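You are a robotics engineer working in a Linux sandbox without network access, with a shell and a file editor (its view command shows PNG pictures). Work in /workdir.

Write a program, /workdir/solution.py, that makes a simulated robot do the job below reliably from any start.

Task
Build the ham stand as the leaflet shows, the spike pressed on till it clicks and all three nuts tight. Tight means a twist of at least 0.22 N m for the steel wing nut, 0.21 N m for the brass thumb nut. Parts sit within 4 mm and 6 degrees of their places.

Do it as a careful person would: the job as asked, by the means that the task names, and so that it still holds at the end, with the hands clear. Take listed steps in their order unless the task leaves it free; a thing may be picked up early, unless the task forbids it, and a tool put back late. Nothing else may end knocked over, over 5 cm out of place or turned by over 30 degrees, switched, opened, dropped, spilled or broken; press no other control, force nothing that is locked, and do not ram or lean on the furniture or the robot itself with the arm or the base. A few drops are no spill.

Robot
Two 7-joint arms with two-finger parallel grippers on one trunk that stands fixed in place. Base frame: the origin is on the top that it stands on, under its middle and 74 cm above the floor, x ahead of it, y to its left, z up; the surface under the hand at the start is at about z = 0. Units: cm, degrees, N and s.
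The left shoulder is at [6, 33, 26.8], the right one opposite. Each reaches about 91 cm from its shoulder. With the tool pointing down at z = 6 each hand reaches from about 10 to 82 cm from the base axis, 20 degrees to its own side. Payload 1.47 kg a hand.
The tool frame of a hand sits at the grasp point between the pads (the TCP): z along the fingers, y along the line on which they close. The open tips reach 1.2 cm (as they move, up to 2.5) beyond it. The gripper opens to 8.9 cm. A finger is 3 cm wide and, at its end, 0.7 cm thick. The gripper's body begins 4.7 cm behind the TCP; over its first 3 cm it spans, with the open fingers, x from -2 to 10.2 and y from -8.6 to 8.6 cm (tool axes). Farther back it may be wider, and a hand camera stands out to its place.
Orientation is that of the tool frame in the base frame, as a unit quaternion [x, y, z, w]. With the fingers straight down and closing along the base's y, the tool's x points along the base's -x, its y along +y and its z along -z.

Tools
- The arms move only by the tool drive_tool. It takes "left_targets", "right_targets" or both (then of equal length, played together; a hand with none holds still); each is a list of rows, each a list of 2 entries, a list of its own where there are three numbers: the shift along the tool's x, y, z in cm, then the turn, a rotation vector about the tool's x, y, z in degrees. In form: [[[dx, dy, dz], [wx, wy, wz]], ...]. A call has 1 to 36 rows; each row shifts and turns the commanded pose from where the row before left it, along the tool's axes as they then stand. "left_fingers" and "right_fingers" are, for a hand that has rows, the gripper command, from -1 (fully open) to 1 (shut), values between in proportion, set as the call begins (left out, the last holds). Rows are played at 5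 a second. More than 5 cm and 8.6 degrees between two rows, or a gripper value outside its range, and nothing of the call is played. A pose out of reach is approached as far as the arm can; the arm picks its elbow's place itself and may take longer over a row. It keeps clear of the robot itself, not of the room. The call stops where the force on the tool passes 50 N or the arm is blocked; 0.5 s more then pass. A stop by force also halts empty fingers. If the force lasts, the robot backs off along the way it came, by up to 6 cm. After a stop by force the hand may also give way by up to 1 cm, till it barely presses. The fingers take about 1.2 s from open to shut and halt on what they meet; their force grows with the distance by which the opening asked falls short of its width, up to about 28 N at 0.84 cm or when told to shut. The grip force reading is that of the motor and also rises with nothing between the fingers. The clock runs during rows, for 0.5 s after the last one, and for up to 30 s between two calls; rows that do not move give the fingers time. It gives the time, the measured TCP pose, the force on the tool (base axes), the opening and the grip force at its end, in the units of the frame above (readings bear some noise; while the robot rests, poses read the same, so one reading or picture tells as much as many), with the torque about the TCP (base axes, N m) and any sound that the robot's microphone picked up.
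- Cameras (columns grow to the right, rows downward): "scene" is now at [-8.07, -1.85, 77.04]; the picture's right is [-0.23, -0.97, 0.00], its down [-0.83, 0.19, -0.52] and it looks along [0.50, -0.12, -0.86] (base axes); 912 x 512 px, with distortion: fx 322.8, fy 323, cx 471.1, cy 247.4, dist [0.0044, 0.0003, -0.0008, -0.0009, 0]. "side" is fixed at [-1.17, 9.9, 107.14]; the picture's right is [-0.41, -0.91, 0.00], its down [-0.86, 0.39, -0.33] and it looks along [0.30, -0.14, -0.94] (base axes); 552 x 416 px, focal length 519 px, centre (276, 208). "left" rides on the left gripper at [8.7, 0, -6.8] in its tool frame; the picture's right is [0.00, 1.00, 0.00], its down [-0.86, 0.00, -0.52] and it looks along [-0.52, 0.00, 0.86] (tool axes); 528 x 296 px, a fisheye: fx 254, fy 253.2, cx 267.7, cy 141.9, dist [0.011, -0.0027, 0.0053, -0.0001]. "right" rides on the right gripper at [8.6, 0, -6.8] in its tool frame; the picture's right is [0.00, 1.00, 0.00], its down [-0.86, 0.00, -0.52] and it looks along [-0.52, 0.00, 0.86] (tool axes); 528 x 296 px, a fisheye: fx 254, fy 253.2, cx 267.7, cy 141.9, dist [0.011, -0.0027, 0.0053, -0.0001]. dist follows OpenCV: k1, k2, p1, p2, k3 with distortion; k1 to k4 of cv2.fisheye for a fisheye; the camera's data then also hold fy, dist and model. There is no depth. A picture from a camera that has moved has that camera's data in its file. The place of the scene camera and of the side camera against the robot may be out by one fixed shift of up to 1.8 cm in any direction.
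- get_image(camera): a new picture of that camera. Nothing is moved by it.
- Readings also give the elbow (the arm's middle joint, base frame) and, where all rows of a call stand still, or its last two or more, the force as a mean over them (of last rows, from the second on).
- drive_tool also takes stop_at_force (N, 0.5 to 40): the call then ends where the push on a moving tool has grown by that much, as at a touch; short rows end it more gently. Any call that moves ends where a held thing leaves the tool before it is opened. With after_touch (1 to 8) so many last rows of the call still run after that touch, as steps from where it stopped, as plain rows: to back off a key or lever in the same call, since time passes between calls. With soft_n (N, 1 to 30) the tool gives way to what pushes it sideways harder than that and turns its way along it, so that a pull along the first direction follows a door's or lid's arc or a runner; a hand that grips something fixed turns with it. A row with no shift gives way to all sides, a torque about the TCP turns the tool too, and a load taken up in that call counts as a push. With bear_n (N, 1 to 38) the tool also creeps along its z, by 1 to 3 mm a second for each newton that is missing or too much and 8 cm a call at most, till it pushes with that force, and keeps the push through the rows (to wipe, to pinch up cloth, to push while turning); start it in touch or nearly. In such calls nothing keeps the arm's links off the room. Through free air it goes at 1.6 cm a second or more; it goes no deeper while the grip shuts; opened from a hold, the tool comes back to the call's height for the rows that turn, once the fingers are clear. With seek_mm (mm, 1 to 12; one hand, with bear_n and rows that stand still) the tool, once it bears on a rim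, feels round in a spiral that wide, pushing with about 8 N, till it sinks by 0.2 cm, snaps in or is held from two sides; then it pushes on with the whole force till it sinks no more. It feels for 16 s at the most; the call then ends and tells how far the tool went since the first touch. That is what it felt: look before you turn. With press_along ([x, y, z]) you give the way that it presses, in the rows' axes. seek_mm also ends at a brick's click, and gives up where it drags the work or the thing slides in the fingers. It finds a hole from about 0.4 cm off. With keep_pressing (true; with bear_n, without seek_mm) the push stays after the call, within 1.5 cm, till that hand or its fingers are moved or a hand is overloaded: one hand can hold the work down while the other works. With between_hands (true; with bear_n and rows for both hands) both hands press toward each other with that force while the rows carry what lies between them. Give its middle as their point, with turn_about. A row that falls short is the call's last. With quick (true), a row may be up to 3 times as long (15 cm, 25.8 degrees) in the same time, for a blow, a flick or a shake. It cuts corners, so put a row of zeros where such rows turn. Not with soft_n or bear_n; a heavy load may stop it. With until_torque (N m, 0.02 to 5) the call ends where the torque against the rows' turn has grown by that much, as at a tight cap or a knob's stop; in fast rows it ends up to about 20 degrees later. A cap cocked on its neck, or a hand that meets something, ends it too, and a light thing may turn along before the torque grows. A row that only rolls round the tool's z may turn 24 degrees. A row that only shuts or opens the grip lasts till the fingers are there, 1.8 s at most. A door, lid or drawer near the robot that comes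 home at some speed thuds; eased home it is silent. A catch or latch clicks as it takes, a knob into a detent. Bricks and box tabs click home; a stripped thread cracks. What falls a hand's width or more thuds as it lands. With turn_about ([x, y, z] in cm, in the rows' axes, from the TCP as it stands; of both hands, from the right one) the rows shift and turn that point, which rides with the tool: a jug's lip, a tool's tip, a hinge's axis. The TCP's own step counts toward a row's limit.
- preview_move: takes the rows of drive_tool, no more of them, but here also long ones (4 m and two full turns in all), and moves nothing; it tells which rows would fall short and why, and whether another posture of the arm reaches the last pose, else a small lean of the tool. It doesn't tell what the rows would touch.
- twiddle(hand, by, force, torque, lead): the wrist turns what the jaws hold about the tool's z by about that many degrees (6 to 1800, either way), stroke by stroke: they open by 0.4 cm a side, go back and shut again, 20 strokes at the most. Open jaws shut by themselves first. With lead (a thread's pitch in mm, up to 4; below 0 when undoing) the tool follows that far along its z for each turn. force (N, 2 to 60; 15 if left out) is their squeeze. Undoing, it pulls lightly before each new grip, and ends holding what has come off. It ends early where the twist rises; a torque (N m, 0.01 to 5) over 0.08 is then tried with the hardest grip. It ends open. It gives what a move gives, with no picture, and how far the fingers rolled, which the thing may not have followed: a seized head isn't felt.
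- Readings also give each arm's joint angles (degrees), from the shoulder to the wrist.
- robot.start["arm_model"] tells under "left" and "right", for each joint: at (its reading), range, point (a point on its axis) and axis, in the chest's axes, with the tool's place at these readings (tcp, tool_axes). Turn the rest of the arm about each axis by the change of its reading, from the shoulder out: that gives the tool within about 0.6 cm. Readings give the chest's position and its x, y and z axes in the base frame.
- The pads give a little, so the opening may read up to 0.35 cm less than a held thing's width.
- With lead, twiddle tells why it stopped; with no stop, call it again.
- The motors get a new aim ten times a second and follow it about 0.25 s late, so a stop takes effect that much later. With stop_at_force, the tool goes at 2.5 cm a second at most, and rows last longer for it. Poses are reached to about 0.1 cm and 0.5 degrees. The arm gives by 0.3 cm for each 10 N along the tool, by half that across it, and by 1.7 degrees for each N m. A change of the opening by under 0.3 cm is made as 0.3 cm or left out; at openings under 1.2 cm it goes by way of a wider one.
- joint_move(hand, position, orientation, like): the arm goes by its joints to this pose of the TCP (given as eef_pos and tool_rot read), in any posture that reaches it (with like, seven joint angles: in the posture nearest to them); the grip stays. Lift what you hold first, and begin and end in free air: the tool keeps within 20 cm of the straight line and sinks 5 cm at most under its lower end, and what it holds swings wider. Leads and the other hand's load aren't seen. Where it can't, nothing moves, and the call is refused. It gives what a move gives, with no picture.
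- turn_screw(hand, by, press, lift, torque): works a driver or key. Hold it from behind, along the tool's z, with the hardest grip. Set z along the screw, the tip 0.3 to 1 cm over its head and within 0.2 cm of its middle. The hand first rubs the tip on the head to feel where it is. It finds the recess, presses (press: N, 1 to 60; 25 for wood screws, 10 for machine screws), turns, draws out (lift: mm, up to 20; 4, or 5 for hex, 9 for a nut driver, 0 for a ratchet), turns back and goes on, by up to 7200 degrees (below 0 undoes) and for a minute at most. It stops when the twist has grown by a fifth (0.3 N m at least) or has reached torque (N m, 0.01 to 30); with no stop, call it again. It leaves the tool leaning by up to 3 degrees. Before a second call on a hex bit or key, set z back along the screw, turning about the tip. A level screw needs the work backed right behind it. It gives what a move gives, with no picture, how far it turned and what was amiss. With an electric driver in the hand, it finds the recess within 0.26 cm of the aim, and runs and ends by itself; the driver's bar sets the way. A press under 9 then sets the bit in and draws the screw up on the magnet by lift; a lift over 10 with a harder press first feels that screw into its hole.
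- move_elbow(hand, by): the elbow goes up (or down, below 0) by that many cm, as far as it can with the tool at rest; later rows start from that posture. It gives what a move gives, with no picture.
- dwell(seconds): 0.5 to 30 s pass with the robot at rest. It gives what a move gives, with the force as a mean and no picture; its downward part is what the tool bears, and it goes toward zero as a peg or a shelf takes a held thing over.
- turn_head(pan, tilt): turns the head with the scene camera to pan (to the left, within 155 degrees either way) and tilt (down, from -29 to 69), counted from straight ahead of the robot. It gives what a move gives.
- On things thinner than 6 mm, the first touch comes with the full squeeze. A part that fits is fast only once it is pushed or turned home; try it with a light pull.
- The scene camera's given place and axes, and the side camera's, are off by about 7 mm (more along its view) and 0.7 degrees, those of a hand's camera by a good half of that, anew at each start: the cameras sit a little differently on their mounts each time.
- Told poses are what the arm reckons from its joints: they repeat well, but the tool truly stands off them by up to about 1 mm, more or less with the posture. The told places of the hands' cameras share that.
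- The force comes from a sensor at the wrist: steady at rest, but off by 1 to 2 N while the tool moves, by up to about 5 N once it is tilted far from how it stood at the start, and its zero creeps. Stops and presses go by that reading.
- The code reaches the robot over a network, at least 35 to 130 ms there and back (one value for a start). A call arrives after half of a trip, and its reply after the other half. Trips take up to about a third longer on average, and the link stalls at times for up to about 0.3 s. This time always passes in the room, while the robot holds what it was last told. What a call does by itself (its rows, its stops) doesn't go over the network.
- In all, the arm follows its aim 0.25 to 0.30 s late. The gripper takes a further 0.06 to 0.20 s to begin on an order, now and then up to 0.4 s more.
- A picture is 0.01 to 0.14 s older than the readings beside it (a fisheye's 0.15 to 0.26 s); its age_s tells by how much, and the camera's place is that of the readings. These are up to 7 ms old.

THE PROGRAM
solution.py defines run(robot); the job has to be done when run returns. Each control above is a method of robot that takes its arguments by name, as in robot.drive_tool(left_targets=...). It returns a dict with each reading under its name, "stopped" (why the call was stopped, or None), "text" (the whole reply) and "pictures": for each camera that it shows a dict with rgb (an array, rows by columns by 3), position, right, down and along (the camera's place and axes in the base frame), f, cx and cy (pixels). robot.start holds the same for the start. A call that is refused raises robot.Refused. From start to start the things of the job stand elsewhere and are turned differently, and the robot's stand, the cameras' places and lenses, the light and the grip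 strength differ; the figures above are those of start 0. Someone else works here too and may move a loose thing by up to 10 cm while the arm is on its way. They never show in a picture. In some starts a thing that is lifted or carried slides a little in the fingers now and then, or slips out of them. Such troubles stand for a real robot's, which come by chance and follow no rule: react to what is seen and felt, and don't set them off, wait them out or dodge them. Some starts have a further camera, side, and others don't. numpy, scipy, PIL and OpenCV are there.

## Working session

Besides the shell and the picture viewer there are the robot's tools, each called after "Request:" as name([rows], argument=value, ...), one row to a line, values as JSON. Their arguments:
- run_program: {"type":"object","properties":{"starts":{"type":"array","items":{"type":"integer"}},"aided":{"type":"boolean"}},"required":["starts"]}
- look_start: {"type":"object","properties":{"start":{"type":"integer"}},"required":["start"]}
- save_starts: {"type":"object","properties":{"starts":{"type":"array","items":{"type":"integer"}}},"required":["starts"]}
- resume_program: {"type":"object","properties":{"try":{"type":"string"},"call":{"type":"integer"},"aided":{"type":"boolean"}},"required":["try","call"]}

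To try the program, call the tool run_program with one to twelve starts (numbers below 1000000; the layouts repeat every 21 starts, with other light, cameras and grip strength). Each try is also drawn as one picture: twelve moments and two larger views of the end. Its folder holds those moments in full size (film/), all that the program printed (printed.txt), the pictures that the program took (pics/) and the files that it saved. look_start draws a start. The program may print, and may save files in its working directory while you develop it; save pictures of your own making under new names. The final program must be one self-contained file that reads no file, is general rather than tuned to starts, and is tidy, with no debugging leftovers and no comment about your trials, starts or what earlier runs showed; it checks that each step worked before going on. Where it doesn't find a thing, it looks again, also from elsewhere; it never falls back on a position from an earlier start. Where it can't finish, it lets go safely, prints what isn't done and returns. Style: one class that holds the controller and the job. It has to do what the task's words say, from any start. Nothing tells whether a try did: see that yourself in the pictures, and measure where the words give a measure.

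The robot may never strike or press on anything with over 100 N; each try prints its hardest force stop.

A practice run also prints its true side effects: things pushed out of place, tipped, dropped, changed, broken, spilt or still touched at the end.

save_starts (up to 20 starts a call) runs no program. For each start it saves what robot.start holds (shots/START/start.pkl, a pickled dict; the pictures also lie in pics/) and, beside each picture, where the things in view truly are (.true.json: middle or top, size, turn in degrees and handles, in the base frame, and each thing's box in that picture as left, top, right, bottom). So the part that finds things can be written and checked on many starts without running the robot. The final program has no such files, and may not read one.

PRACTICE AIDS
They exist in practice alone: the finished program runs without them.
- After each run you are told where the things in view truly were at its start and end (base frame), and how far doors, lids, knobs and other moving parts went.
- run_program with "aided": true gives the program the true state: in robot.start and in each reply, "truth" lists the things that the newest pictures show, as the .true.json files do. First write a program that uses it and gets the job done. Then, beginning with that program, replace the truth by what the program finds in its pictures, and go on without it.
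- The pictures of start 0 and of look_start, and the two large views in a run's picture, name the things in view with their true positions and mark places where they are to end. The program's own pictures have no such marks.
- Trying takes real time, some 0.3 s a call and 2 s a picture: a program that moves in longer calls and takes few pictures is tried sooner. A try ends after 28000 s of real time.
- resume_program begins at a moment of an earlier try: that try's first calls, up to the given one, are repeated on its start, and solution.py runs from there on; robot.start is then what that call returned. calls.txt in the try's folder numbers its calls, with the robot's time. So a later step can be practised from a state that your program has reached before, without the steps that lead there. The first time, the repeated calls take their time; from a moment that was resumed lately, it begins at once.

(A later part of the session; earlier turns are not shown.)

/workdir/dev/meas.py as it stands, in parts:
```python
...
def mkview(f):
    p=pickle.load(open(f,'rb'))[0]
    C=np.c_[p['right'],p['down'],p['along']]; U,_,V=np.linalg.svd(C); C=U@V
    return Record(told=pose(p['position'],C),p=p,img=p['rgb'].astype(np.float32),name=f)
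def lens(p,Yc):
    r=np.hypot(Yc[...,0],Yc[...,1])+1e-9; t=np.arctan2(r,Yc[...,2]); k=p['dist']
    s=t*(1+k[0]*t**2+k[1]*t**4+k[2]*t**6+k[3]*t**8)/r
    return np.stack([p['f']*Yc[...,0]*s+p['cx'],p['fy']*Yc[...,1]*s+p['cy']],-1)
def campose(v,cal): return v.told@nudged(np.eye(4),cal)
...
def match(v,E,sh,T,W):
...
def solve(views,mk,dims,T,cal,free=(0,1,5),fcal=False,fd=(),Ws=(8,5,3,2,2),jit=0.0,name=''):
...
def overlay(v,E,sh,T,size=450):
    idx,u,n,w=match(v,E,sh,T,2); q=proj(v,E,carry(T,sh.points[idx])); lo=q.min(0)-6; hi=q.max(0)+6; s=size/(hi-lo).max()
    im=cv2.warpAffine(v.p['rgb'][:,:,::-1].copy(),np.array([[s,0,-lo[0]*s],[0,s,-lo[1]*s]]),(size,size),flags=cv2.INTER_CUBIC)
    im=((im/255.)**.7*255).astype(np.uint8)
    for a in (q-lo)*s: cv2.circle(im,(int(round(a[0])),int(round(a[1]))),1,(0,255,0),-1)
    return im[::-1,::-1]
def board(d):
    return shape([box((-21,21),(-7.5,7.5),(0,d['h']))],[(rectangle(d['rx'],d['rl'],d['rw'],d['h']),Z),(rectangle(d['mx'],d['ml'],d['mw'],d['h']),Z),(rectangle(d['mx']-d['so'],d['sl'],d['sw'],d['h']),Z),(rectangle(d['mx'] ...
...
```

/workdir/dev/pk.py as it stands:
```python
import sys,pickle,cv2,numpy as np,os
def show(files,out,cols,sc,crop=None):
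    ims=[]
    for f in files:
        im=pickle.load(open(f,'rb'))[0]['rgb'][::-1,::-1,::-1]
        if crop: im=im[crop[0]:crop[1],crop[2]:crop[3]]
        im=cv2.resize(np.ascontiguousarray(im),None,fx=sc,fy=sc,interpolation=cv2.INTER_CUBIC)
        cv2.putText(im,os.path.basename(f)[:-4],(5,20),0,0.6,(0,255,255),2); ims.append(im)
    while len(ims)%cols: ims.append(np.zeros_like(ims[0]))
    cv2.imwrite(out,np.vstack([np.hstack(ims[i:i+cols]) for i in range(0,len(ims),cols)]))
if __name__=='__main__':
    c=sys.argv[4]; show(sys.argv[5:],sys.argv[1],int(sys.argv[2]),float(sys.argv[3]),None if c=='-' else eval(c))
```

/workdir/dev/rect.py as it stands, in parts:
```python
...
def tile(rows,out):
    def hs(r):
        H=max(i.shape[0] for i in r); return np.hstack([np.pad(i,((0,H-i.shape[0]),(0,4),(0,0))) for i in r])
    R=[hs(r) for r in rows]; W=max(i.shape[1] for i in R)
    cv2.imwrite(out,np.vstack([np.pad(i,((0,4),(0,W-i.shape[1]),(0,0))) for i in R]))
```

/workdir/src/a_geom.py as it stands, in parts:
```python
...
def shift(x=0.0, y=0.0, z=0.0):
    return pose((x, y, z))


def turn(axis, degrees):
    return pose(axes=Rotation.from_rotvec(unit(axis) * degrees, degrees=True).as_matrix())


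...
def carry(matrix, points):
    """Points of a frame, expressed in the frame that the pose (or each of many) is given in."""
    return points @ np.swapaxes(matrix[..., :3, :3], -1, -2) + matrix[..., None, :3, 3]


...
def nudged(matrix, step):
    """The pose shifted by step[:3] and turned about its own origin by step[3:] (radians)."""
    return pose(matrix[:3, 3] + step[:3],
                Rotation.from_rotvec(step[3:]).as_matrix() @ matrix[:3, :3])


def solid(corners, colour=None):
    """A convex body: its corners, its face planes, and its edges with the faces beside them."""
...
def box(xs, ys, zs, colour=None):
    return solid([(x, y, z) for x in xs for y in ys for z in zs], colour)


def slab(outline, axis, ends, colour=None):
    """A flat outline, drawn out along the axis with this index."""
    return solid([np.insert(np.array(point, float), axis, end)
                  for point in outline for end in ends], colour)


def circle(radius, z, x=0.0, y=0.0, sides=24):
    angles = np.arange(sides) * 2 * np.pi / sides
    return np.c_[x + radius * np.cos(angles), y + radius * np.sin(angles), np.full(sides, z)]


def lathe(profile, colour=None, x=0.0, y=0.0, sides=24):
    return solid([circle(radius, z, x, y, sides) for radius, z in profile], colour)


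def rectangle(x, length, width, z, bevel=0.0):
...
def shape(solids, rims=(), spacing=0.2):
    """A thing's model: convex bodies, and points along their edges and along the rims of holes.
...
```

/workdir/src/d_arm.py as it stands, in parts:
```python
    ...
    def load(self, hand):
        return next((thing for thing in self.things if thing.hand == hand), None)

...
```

View /workdir/tmp/m.png

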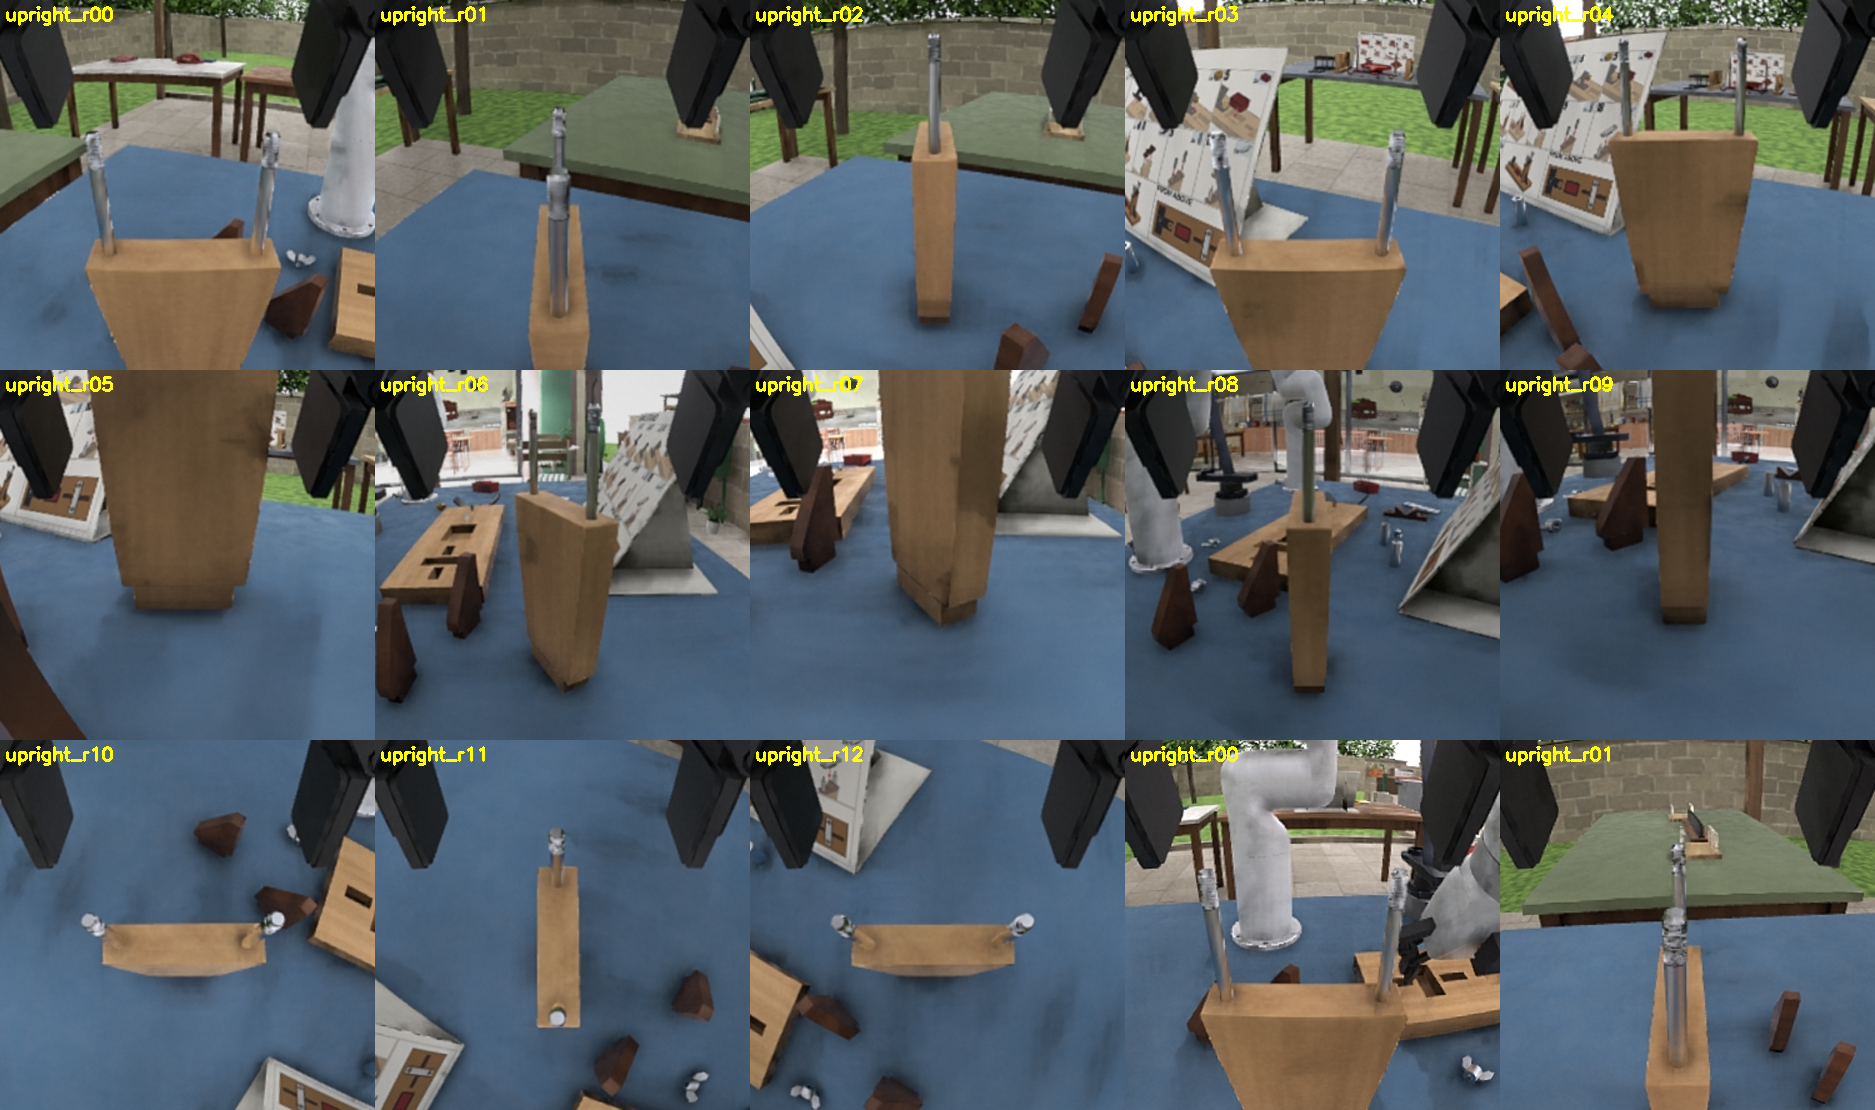

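View /workdir/tmp/m2.png

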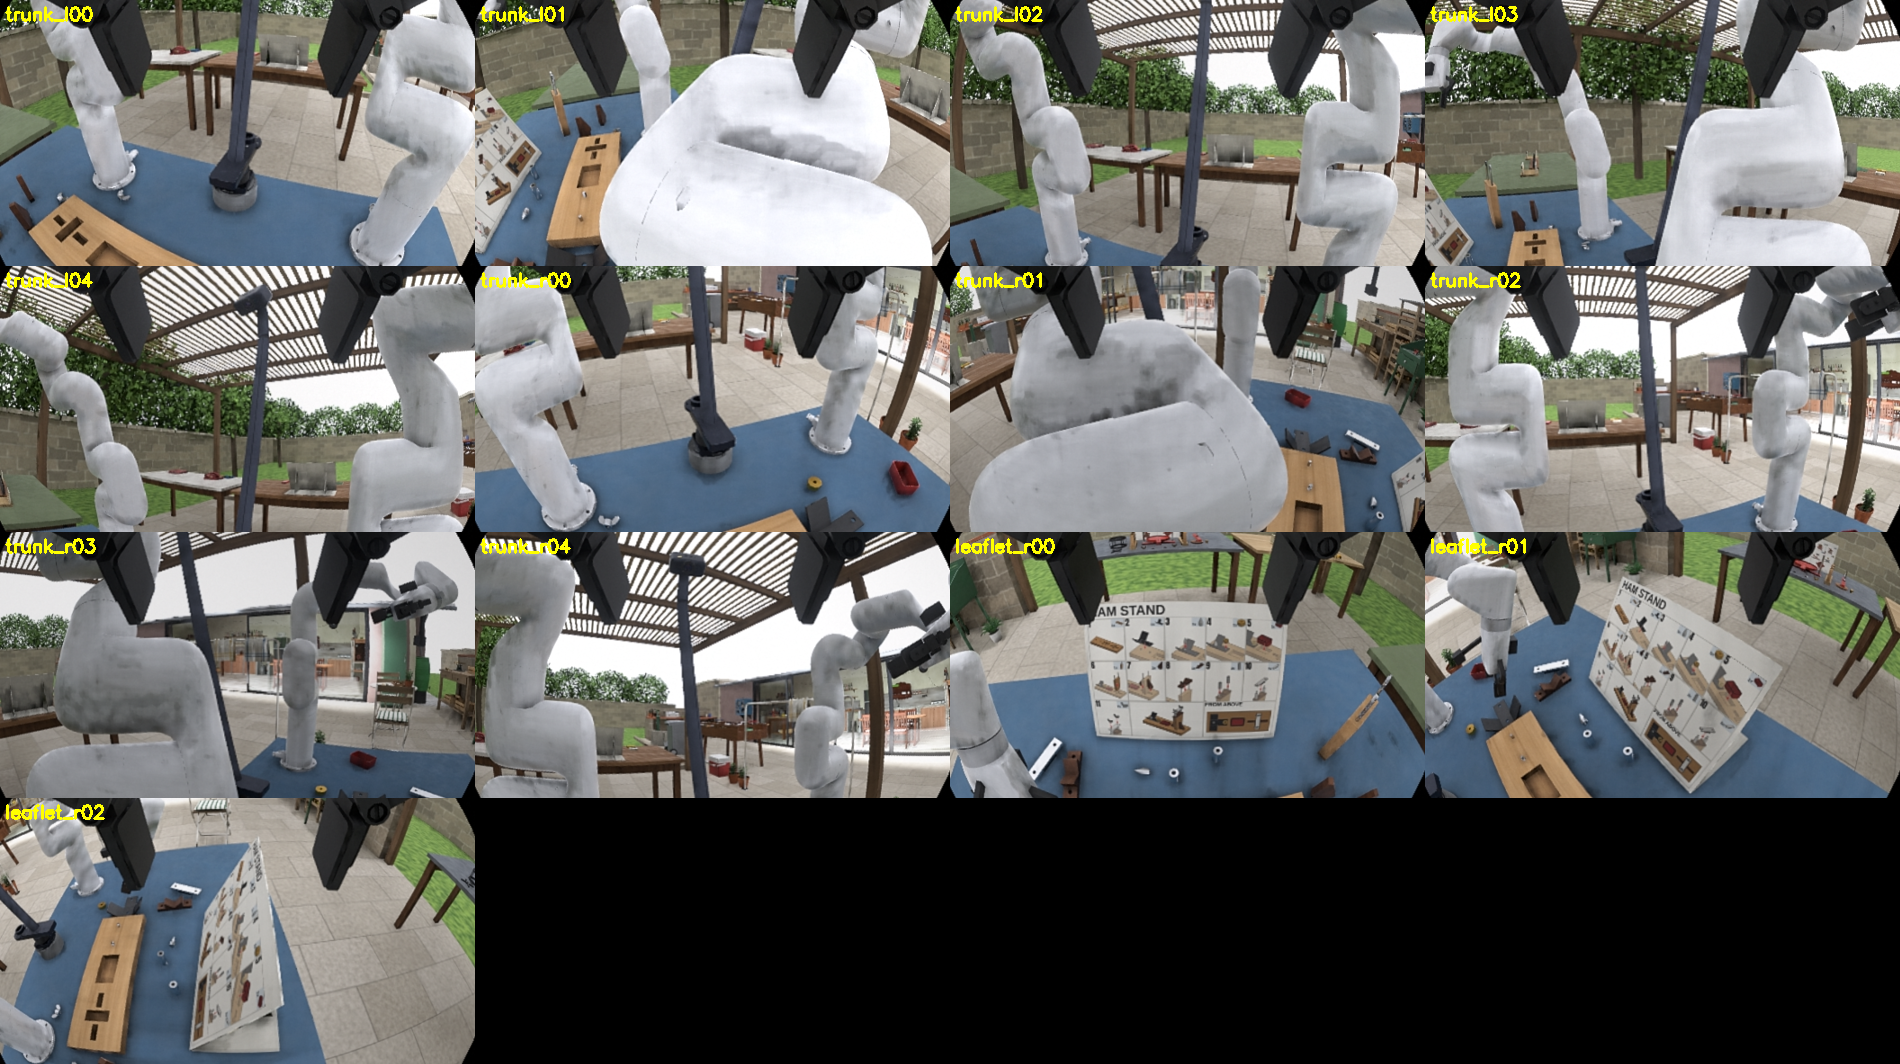

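```bash
cd /workdir && cat > dev/cal1.py <<'EOF'
from meas import *
BD=dict(h=2.8,rx=-1.2,rl=9.07,rw=5.7,mx=12.5,ml=2.9,mw=6.9,so=4.25,sl=4.1,sw=1.7)
out={}
for run in (0,4):
    d=f'/workdir/runs/009_start{run}'; tr=pickle.load(open(d+'/start.pkl','rb'))['truth']; t=tr[0]
    T0=shift(*t['centre'][:2])@turn(Z,t['yaw'])
    for h in 'lr':
        V=[mkview(f) for n in ('board','studs','recess','mortise') for f in sorted(glob.glob(f'{d}/{n}_{h}*.pkl'))]
        T,cal,dims,J=solve(V,board,BD,T0,np.zeros(6),free=(0,1,2,3,4,5),fcal=True,Ws=(10,7,5,3,2),name=f'{run}{h} nojit')
        T,cal,dims,J=solve(V,board,BD,T,cal,free=(0,1,2,3,4,5),fcal=True,Ws=(3,2,2),jit=0.05,fd=tuple(BD) if len(V)>10 else (),name=f'{run}{h}')
        print(' rms jit',J.std(0))
        out[run,h]=(T,cal)
pickle.dump(out,open('/workdir/tmp/cal1.pkl','wb'))
EOF
cd dev && time python3 cal1.py
```

```text
0l nojit pos [ 27.56  -13.483   0.179] rot [-92.729   0.093  -0.167] mad [0.154 0.123 0.147 0.159 0.138 0.123 0.183]
 cal [0.045 0.132 0.61 ] [-0.188  0.105 -0.295]
0l pos [ 27.565 -13.485   0.196] rot [-92.854   0.089  -0.088] mad [0.141 0.116 0.096 0.141 0.132 0.125 0.13 ]
 cal [0.06  0.154 0.591] [-0.16   0.071 -0.177]
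 jit [[-0.008  0.007 -0.018  0.004 -0.005 -0.     0.021]
 [ 0.001 -0.003  0.009 -0.026  0.011  0.001  0.007]
 [-0.013 -0.011  0.026  0.004 -0.006 -0.021  0.021]]
 rms jit [0.012 0.012 0.016]
0r nojit pos [ 27.56  -13.488   0.329] rot [-92.593   0.05   -0.052] mad [0.145 0.189 0.156 0.271 0.205 0.18  0.24  0.224 0.168 0.344 0.197 0.183 0.252 0.255 0.145 0.167 0.184 0.147 0.176 0.204 0.224 0.34  0.166 0.265 0.186 0.21
 0.222 0.194]
 cal [-0.133 -0.225 -0.056] [-0.156  0.593 -0.046]
0r pos [ 27.561 -13.486   0.36 ] rot [-92.647   0.044  -0.055] mad [0.134 0.132 0.097 0.14  0.118 0.13  0.137 0.129 0.133 0.166 0.14  0.093 0.179 0.114 0.112 0.122 0.132 0.132 0.137 0.15  0.132 0.132 0.152 0.176 0.154 0.155
 0.165 0.121]
 cal [-0.11  -0.204 -0.053] [-0.11   0.53  -0.006]
 jit [[ 0.     0.025  0.029  0.038 -0.023 -0.016 -0.038  0.036  0.016 -0.002  0.024 -0.009  0.033  0.009  0.     0.003  0.002 -0.003 -0.003 -0.011 -0.027 -0.034
  -0.011  0.005  0.005 -0.021 -0.017 -0.011]
 [-0.018 -0.045 -0.009  0.001 -0.009  0.018  0.004 -0.015 -0.026  0.008  0.018  0.012 -0.028  0.004 -0.014  0.004  0.019  0.014  0.033  0.019  0.026 -0.017
  -0.005  0.023  0.016 -0.014 -0.014 -0.006]
 [ 0.002  0.004 -0.015  0.03  -0.029 -0.029 -0.017  0.017 -0.011  0.02  -0.013  0.01  -0.004  0.023  0.006  0.003 -0.009 -0.012  0.006  0.01   0.    -0.008
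   0.002 -0.01   0.007  0.01   0.012 -0.005]]
  {'h': 2.771, 'rx': -1.197, 'rl': 9.1, 'rw': 5.708, 'mx': 12.499, 'ml': 2.882, 'mw': 6.88, 'so': 4.244, 'sl': 4.064, 'sw': 1.67}
 rms jit [0.02  0.018 0.014]
4l nojit pos [25.991  1.363  0.181] rot [-89.65    0.018  -0.031] mad [0.182 0.259 0.328 0.236 0.258 0.222 0.251 0.204 0.226 0.207 0.166 0.161 0.222 0.131 0.294 0.292 0.199 0.265 0.267 0.248 0.2   0.227 0.298 0.194 0.239 0.233
 0.204]
 cal [-0.053 -0.137 -0.16 ] [-0.231  0.078 -0.355]
4l pos [25.989  1.363  0.218] rot [-89.688   0.002  -0.023] mad [0.13  0.164 0.132 0.154 0.163 0.162 0.168 0.108 0.171 0.138 0.132 0.183 0.136 0.125 0.153 0.174 0.142 0.155 0.165 0.136 0.158 0.167 0.143 0.14  0.156 0.15
 0.157]
 cal [-0.033 -0.109 -0.164] [-0.188  0.024 -0.333]
 jit [[ 0.001  0.013  0.051 -0.013 -0.011 -0.028  0.029  0.026  0.022  0.03   0.012  0.005 -0.027 -0.    -0.007 -0.    -0.006  0.011 -0.028 -0.032 -0.004  0.
   0.032 -0.022 -0.007 -0.02  -0.025]
 [-0.005 -0.029  0.06   0.038  0.015  0.02  -0.041 -0.018  0.013 -0.012 -0.015 -0.012 -0.024 -0.002  0.025  0.023 -0.001  0.    -0.009 -0.031 -0.007  0.02
  -0.011  0.014  0.017 -0.    -0.027]
 [-0.026 -0.042  0.001 -0.034 -0.03   0.005 -0.026  0.009  0.015  0.006 -0.002  0.002  0.01   0.001 -0.005  0.025 -0.007 -0.01   0.005  0.006  0.009  0.024
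   0.017  0.014  0.007  0.012  0.013]]
  {'h': 2.781, 'rx': -1.199, 'rl': 9.084, 'rw': 5.695, 'mx': 12.489, 'ml': 2.862, 'mw': 6.853, 'so': 4.242, 'sl': 4.038, 'sw': 1.64}
 rms jit [0.021 0.023 0.017]
4r nojit pos [25.99   1.406  0.587] rot [-89.839  -0.105  -0.106] mad [0.217 0.118 0.207 0.172 0.271 0.463 0.385]
 cal [-0.264  0.157  0.794] [0.041 0.278 0.429]
4r pos [25.993  1.404  0.548] rot [-89.439  -0.086  -0.098] mad [0.163 0.1   0.125 0.137 0.11  0.162 0.171]
 cal [-0.332  0.076  0.862] [-0.063  0.427  0.053]
 jit [[ 0.005 -0.01   0.035  0.005 -0.044  0.076 -0.068]
 [-0.02   0.008  0.009  0.059 -0.01  -0.019 -0.027]
 [ 0.     0.006  0.028  0.009  0.015 -0.042 -0.015]]
 rms jit [0.044 0.027 0.021]
real	0m24.812s
user	0m41.205s
sys	0m0.319s
```

```bash
cd /workdir && cat > dev/cal2.py <<'EOF'
from meas import *
BD=dict(h=2.8,rx=-1.2,rl=9.1,rw=5.7,mx=12.5,ml=2.88,mw=6.88,so=4.24,sl=4.06,sw=1.66)
C=pickle.load(open('/workdir/tmp/cal1.pkl','rb')); sh=board(BD)
for run in (0,4):
    d=f'/workdir/runs/009_start{run}'
    for h in 'lr':
        V=[mkview(f) for n in ('board','studs','recess','mortise') for f in sorted(glob.glob(f'{d}/{n}_{h}*.pkl'))]
        T,cal=C[run,h]
        M=[match(v,campose(v,cal),sh,T,3) for v in V]
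        for mode in (0,1,2):
          def res(x):
            T2=nudged(T,x[:6]); c=cal+x[6:12]; P=carry(T2,sh.points); R=[]
            for i,(v,m) in enumerate(zip(V,M)):
                p=dict(v.p); s=1+x[12]*(mode>0); p['f']*=s; p['fy']*=s; p['dist']=np.array(p['dist'])+[x[13]*(mode>1),0,0,0]; p['cx']+=x[14]*(mode>1); p['cy']+=x[15]*(mode>1)
                j=x[16+6*i:22+6*i]; E=nudged(campose(v,c),j)
                r=((lens(p,(P[m[0]]-E[:3,3])@E[:3,:3])-m[1])*m[2]).sum(1)
                R.append(np.sqrt(m[3])*np.sign(r)*np.sqrt(np.log1p((r/.4)**2))*.4/.6); R.append(j/[.03,.03,.03,.001,.001,.001])
            return np.concatenate(R+[x[12:16]*1e-3])
          s=least_squares(res,np.zeros(16+6*len(V)),x_scale='jac',max_nfev=8); x=s.x
          print(run,h,mode,'cost',round(s.cost,1),'z',round(T[2,3]+x[2],3),'cal',cal[:3]+x[6:9],'lens',x[12:16].round(4),'jit',x[16:].reshape(-1,6).std(0)*[1,1,1,57,57,57])
EOF
cd dev && time python3 cal2.py
```

```text
0 l 0 cost 158.9 z 0.196 cal [0.069 0.157 0.588] lens [-0. -0.  0.  0.] jit [0.007 0.004 0.015 0.01  0.009 0.03 ]
0 l 1 cost 158.9 z 0.195 cal [0.069 0.156 0.582] lens [ 0. -0. -0. -0.] jit [0.007 0.004 0.015 0.011 0.009 0.03 ]
0 l 2 cost 158.6 z 0.196 cal [0.068 0.146 0.545] lens [ 0.002 -0.001 -0.208  0.101] jit [0.006 0.004 0.015 0.011 0.009 0.029]
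0 r 0 cost 898.1 z 0.356 cal [-0.117 -0.183 -0.077] lens [ 0. -0. -0. -0.] jit [0.013 0.015 0.012 0.02  0.021 0.024]
0 r 1 cost 898.1 z 0.356 cal [-0.117 -0.183 -0.076] lens [-0.  0.  0.  0.] jit [0.013 0.015 0.012 0.021 0.021 0.024]
0 r 2 cost 896.5 z 0.351 cal [-0.121 -0.188 -0.083] lens [ 0.001 -0.001 -0.258  0.054] jit [0.012 0.015 0.012 0.021 0.02  0.022]
4 l 0 cost 986.3 z 0.214 cal [-0.041 -0.095 -0.182] lens [-0.  0. -0.  0.] jit [0.018 0.014 0.016 0.028 0.031 0.034]
4 l 1 cost 983.7 z 0.208 cal [-0.041 -0.1   -0.193] lens [0.001 0.    0.    0.   ] jit [0.017 0.014 0.015 0.028 0.03  0.034]
4 l 2 cost 981.9 z 0.203 cal [-0.042 -0.105 -0.202] lens [ 0.002 -0.001 -0.101  0.111] jit [0.016 0.013 0.013 0.029 0.029 0.033]
4 r 0 cost 155.7 z 0.529 cal [-0.289  0.052  0.875] lens [-0. -0.  0.  0.] jit [0.027 0.019 0.009 0.03  0.042 0.051]
4 r 1 cost 155.7 z 0.53 cal [-0.288  0.054  0.881] lens [-0. -0. -0.  0.] jit [0.027 0.019 0.009 0.03  0.042 0.051]
4 r 2 cost 153.2 z 0.53 cal [-0.298  0.032  0.813] lens [ 0.003 -0.003 -0.377  0.111] jit [0.028 0.017 0.008 0.03  0.042 0.051]
real	0m27.504s
user	0m41.064s
sys	0m0.299s
```

```bash
cd /workdir && python3 dev/pk.py tmp/m.png 6 1.55 "(48,248,164,364)" runs/009_start0/saddle_l0[0-5].pkl runs/009_start4/bar_l0[0-5].pkl runs/009_start0/cradle_l0[0-5].pkl runs/009_start4/spike_l0[0-5].pkl
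```

```text
(no output)
```

View /workdir/tmp/m.png

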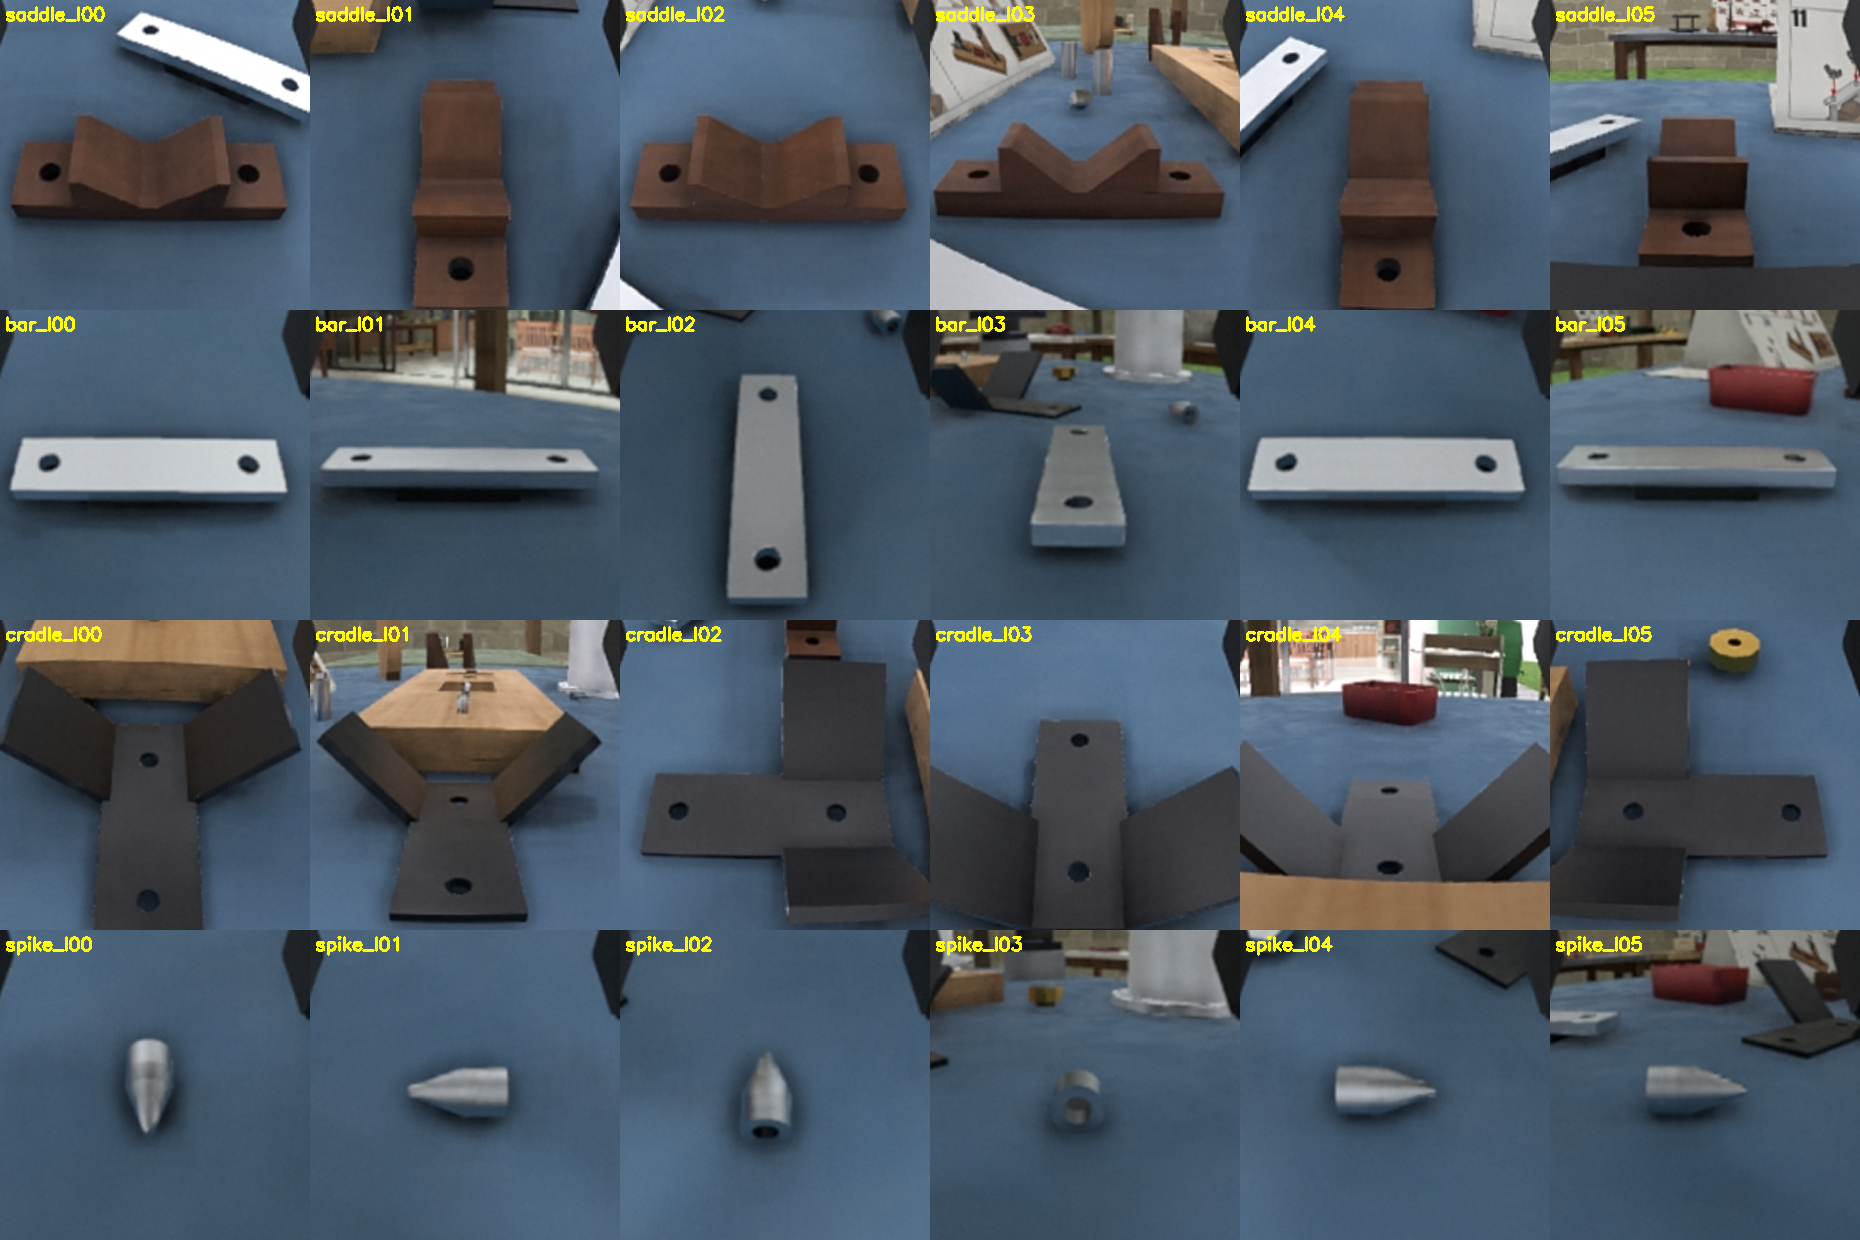

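```bash
cd /workdir && cat > dev/fit1.py <<'EOF'
from meas import *
from rect import tile
C=pickle.load(open('/workdir/tmp/cal1.pkl','rb'))
def saddle(d):
    return shape([box((-d['w'],d['w']),(-d['l'],d['l']),(0,d['b']))]+[slab([(s*d['v0'],d['b']),(s*d['v2'],d['b']),(s*d['v2'],d['h']),(s*d['v1'],d['h']),(s*d['v0'],d['vz'])],0,(-d['w'],d['w'])) for s in (1,-1)],[(circle(d['r'],d['b'],0,s*d['y']),Z) for s in (1,-1)])
def bar(d):
    return shape([box((-d['w'],d['w']),(-d['l'],d['l']),(d['b'],d['h'])),box((-d['pw'],d['pw']),(-d['pl'],d['pl']),(0,d['b']))],[(circle(d['r'],d['h'],0,s*d['y']),Z) for s in (1,-1)])
def cradle(d):
    return shape([box((-d['l'],d['l']),(-d['w'],d['w']),(0,d['b']))]+[slab([(s*d['y0'],d['b']),(s*d['y1'],d['h']),(s*d['y2'],d['z2']),(s*(d['y0']+d['y2']-d['y1']),d['b']+d['z2']-d['h'])],0,(d['x0'],d['x1'])) for s in (1,-1)],[(circle(d['r'],d['b'],x),Z) for x in (d['h0'],d['h1'])])
def cup(d):
    return shape([solid([rectangle(0,d['l0'],d['w0'],0,d['r0']),rectangle(0,d['l'],d['w'],d['h'],d['r'])])],[(rectangle(0,d['l']-2*d['t'],d['w']-2*d['t'],d['h'],d['r']-d['t']),Z)])
def upright(d):
    w=d['w']
    return shape([box((-d['tw'],d['tw']),(-d['tl'],d['tl']),(0,d['t'])),slab([(s*y,z) for s in (1,-1) for y,z in ((d['sl'],d['t']),(d['l'],d['c']),(d['l'],d['h']))],0,(-w,w))]+[lathe([(d['r'],d['h']),(d['r'],d['top'])],y=s*d['y']) for s in (1,-1)],spacing=0.3)
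def brace(d):
    return shape([box((d['t0'],d['t1']),(-d['w'],d['w']),(0,d['t'])),slab([(d['x0'],d['t']),(d['x0'],d['h']),(d['x1'],d['h']),(d['x2'],d['k']),(d['x2'],d['t'])],1,(-d['w'],d['w']))])
def spike(d):
    return shape([lathe([(d['r'],0),(d['r'],d['c']),(d['t'],d['h'])])],[(circle(d['hr'],0),-Z)])
def spacer(d):
    return shape([lathe([(d['r'],0),(d['r'],d['h'])])],[(circle(d['hr'],d['h']),Z)])
J=dict(saddle=(saddle,dict(w=1.7,l=5.8,b=1.0,v0=0.3,v1=2.7,v2=3.1,h=3.0,vz=1.2,r=.46,y=4.3),0,'l','hoof saddle'),
 bar=(bar,dict(w=1.4,l=5.8,b=0.7,h=1.5,pw=1.2,pl=2.7,r=.46,y=4.3),4,'l','clamp bar'),
 cradle=(cradle,dict(l=5.65,w=2.2,b=.4,y0=1.9,y1=5.7,h=4.6,y2=6.2,z2=4.15,x0=-5.65,x1=-.65,r=.47,h0=-3.25,h1=4.25),0,'l','black cradle'),
 cup=(cup,dict(l0=8.7,w0=5.3,r0=.8,l=8.9,w=5.5,h=3.4,r=.8,t=.3),4,'l','red drip cup'),
 upright=(upright,dict(w=1.4,tw=1.39,tl=3.4,t=1.5,sl=4.4,l=5.6,c=4,h=16.3,r=.4,top=24.3,y=4.3),0,'r','wooden upright'),
 spacer=(spacer,dict(r=.9,h=4.4,hr=.43),0,'r','steel spacer'),
 spike=(spike,dict(r=.8,c=1.5,t=.15,h=3.2,hr=.42),4,'l','blunt spike'))
if __name__=='__main__':
  rows=[]
  for n in sys.argv[1:]:
    mk,d,run,h,tn=J[n]; D=f'/workdir/runs/009_start{run}'; t=[t for t in pickle.load(open(D+'/start.pkl','rb'))['truth'] if t['name']==tn][0]
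    V=[mkview(f) for f in sorted(glob.glob(f'{D}/{n}_{h}*.pkl'))]; Tb,cal=C[run,h]
    T=shift(*t['centre'][:2],Tb[2,3])@turn(Z,t['yaw'])
    if n=='spike': T=T@shift(z=.8)@turn(Y,90)@shift(z=-1.6)
    T,_,_,_=solve(V,mk,d,T,cal,free=(0,1,2,5),Ws=(6,4,3),name=n)
    T,_,d,Jt=solve(V,mk,d,T,cal,free=(0,1,2,5),Ws=(5,4,3,2,2),fd=tuple(d),jit=0.02,name=n); print('  board z',Tb[2,3].round(3),t['centre'],t['yaw'])
    rows.append([overlay(v,shift(*Jt[i])@campose(v,cal),mk(d),T,310) for i,v in list(enumerate(V))[:6]])
  tile(rows,'/workdir/tmp/m.png')
EOF
cd dev && time python3 fit1.py saddle bar cradle cup upright spike 2>&1 | grep -v '^ \[\|jit'
```

```text
<sys>:0: UserWarning: Gimbal lock detected. Setting third angle to zero since it is not possible to uniquely determine all angles.
saddle pos [45.271 12.425  0.025] rot [-90.261   0.      0.   ] mad [0.664 0.565 0.679 1.02  0.737 0.849 0.341 0.544]
saddle pos [45.273 12.427 -0.043] rot [-90.171   0.      0.   ] mad [0.151 0.188 0.16  0.14  0.216 0.188 0.195 0.226]
  {'w': 1.69, 'l': 5.768, 'b': 1.166, 'v0': 0.375, 'v1': 2.503, 'v2': 2.996, 'h': 2.964, 'vz': 1.217, 'r': 0.472, 'y': 4.294}
  board z 0.196 [45.3, 12.4, 1.5] -90.0
bar pos [44.444 46.551 -0.116] rot [-57.148   0.      0.   ] mad [0.3   0.21  0.265 0.256 0.215 0.352 0.36  0.278 0.248 0.336]
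bar pos [44.444 46.55  -0.324] rot [-57.142   0.      0.   ] mad [0.145 0.148 0.133 0.229 0.152 0.201 0.122 0.141 0.147 0.129]
  {'w': 1.411, 'l': 5.801, 'b': 0.952, 'h': 1.705, 'pw': 0.809, 'pl': 2.661, 'r': 0.454, 'y': 4.295}
  board z 0.218 [44.5, 46.5, 0.8] -57.0
cradle pos [28.467 15.137 -0.024] rot [89.739  0.     0.   ] mad [0.756 0.717 0.455 0.75  0.634 0.644 0.727 0.487 0.514]
cradle pos [28.475 15.165 -0.01 ] rot [89.731  0.     0.   ] mad [0.185 0.162 0.183 0.18  0.19  0.191 0.262 0.251 0.176]
  {'l': 5.623, 'w': 2.181, 'b': 0.357, 'y0': 1.803, 'y1': 5.786, 'h': 4.566, 'y2': 6.171, 'z2': 4.19, 'x0': -5.637, 'x1': -0.686, 'r': 0.466, 'h0': -3.143, 'h1': 4.136}
  board z 0.196 [28.5, 15.1, 2.3] 90.0
cup pos [49.411 28.481 -0.098] rot [-169.299    0.       0.   ] mad [0.425 0.857 0.268 0.541 0.776 0.623 0.248 0.192]
cup pos [49.406 28.475 -0.673] rot [-169.316    0.       0.   ] mad [0.311 0.579 0.193 0.391 0.518 0.547 0.158 0.179]
  {'l0': 7.801, 'w0': 4.079, 'r0': -0.403, 'l': 8.872, 'w': 5.505, 'h': 3.98, 'r': 0.789, 't': 0.276}
  board z 0.218 [49.4, 28.4, 1.7] -169.0
upright pos [ 42.407 -47.845   0.604] rot [22.293  0.     0.   ] mad [0.515 0.632 0.513 0.396 0.552 1.188 0.844 1.794 0.628 1.492 0.677 0.373 0.626]
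upright pos [ 42.409 -47.844   0.211] rot [22.209  0.     0.   ] mad [0.392 0.293 0.217 0.461 0.291 0.277 0.24  0.25  0.184 0.277 0.3   0.627 0.305]
  {'w': 1.384, 'tw': 1.424, 'tl': 3.381, 't': 1.795, 'sl': 4.156, 'l': 5.471, 'c': 14.464, 'h': 16.697, 'r': 0.358, 'top': 24.398, 'y': 4.275}
  board z 0.36 [42.4, -47.9, 12.2] 22.0
spike pos [29.842 46.934  0.69 ] rot [-130.778   90.       0.   ] mad [0.686 0.26  0.563 0.284 0.32  0.438 0.825 0.794]
spike pos [29.845 46.924  0.697] rot [-131.581   90.       0.   ] mad [0.488 0.286 0.254 0.336 0.266 0.276 0.347 0.349]
  {'r': 0.793, 'c': 1.458, 't': 0.073, 'h': 3.207, 'hr': 0.415}
  board z 0.218 [28.8, 45.7, 0.8] -130.0
real	0m18.656s
user	0m29.963s
sys	0m0.120s
```

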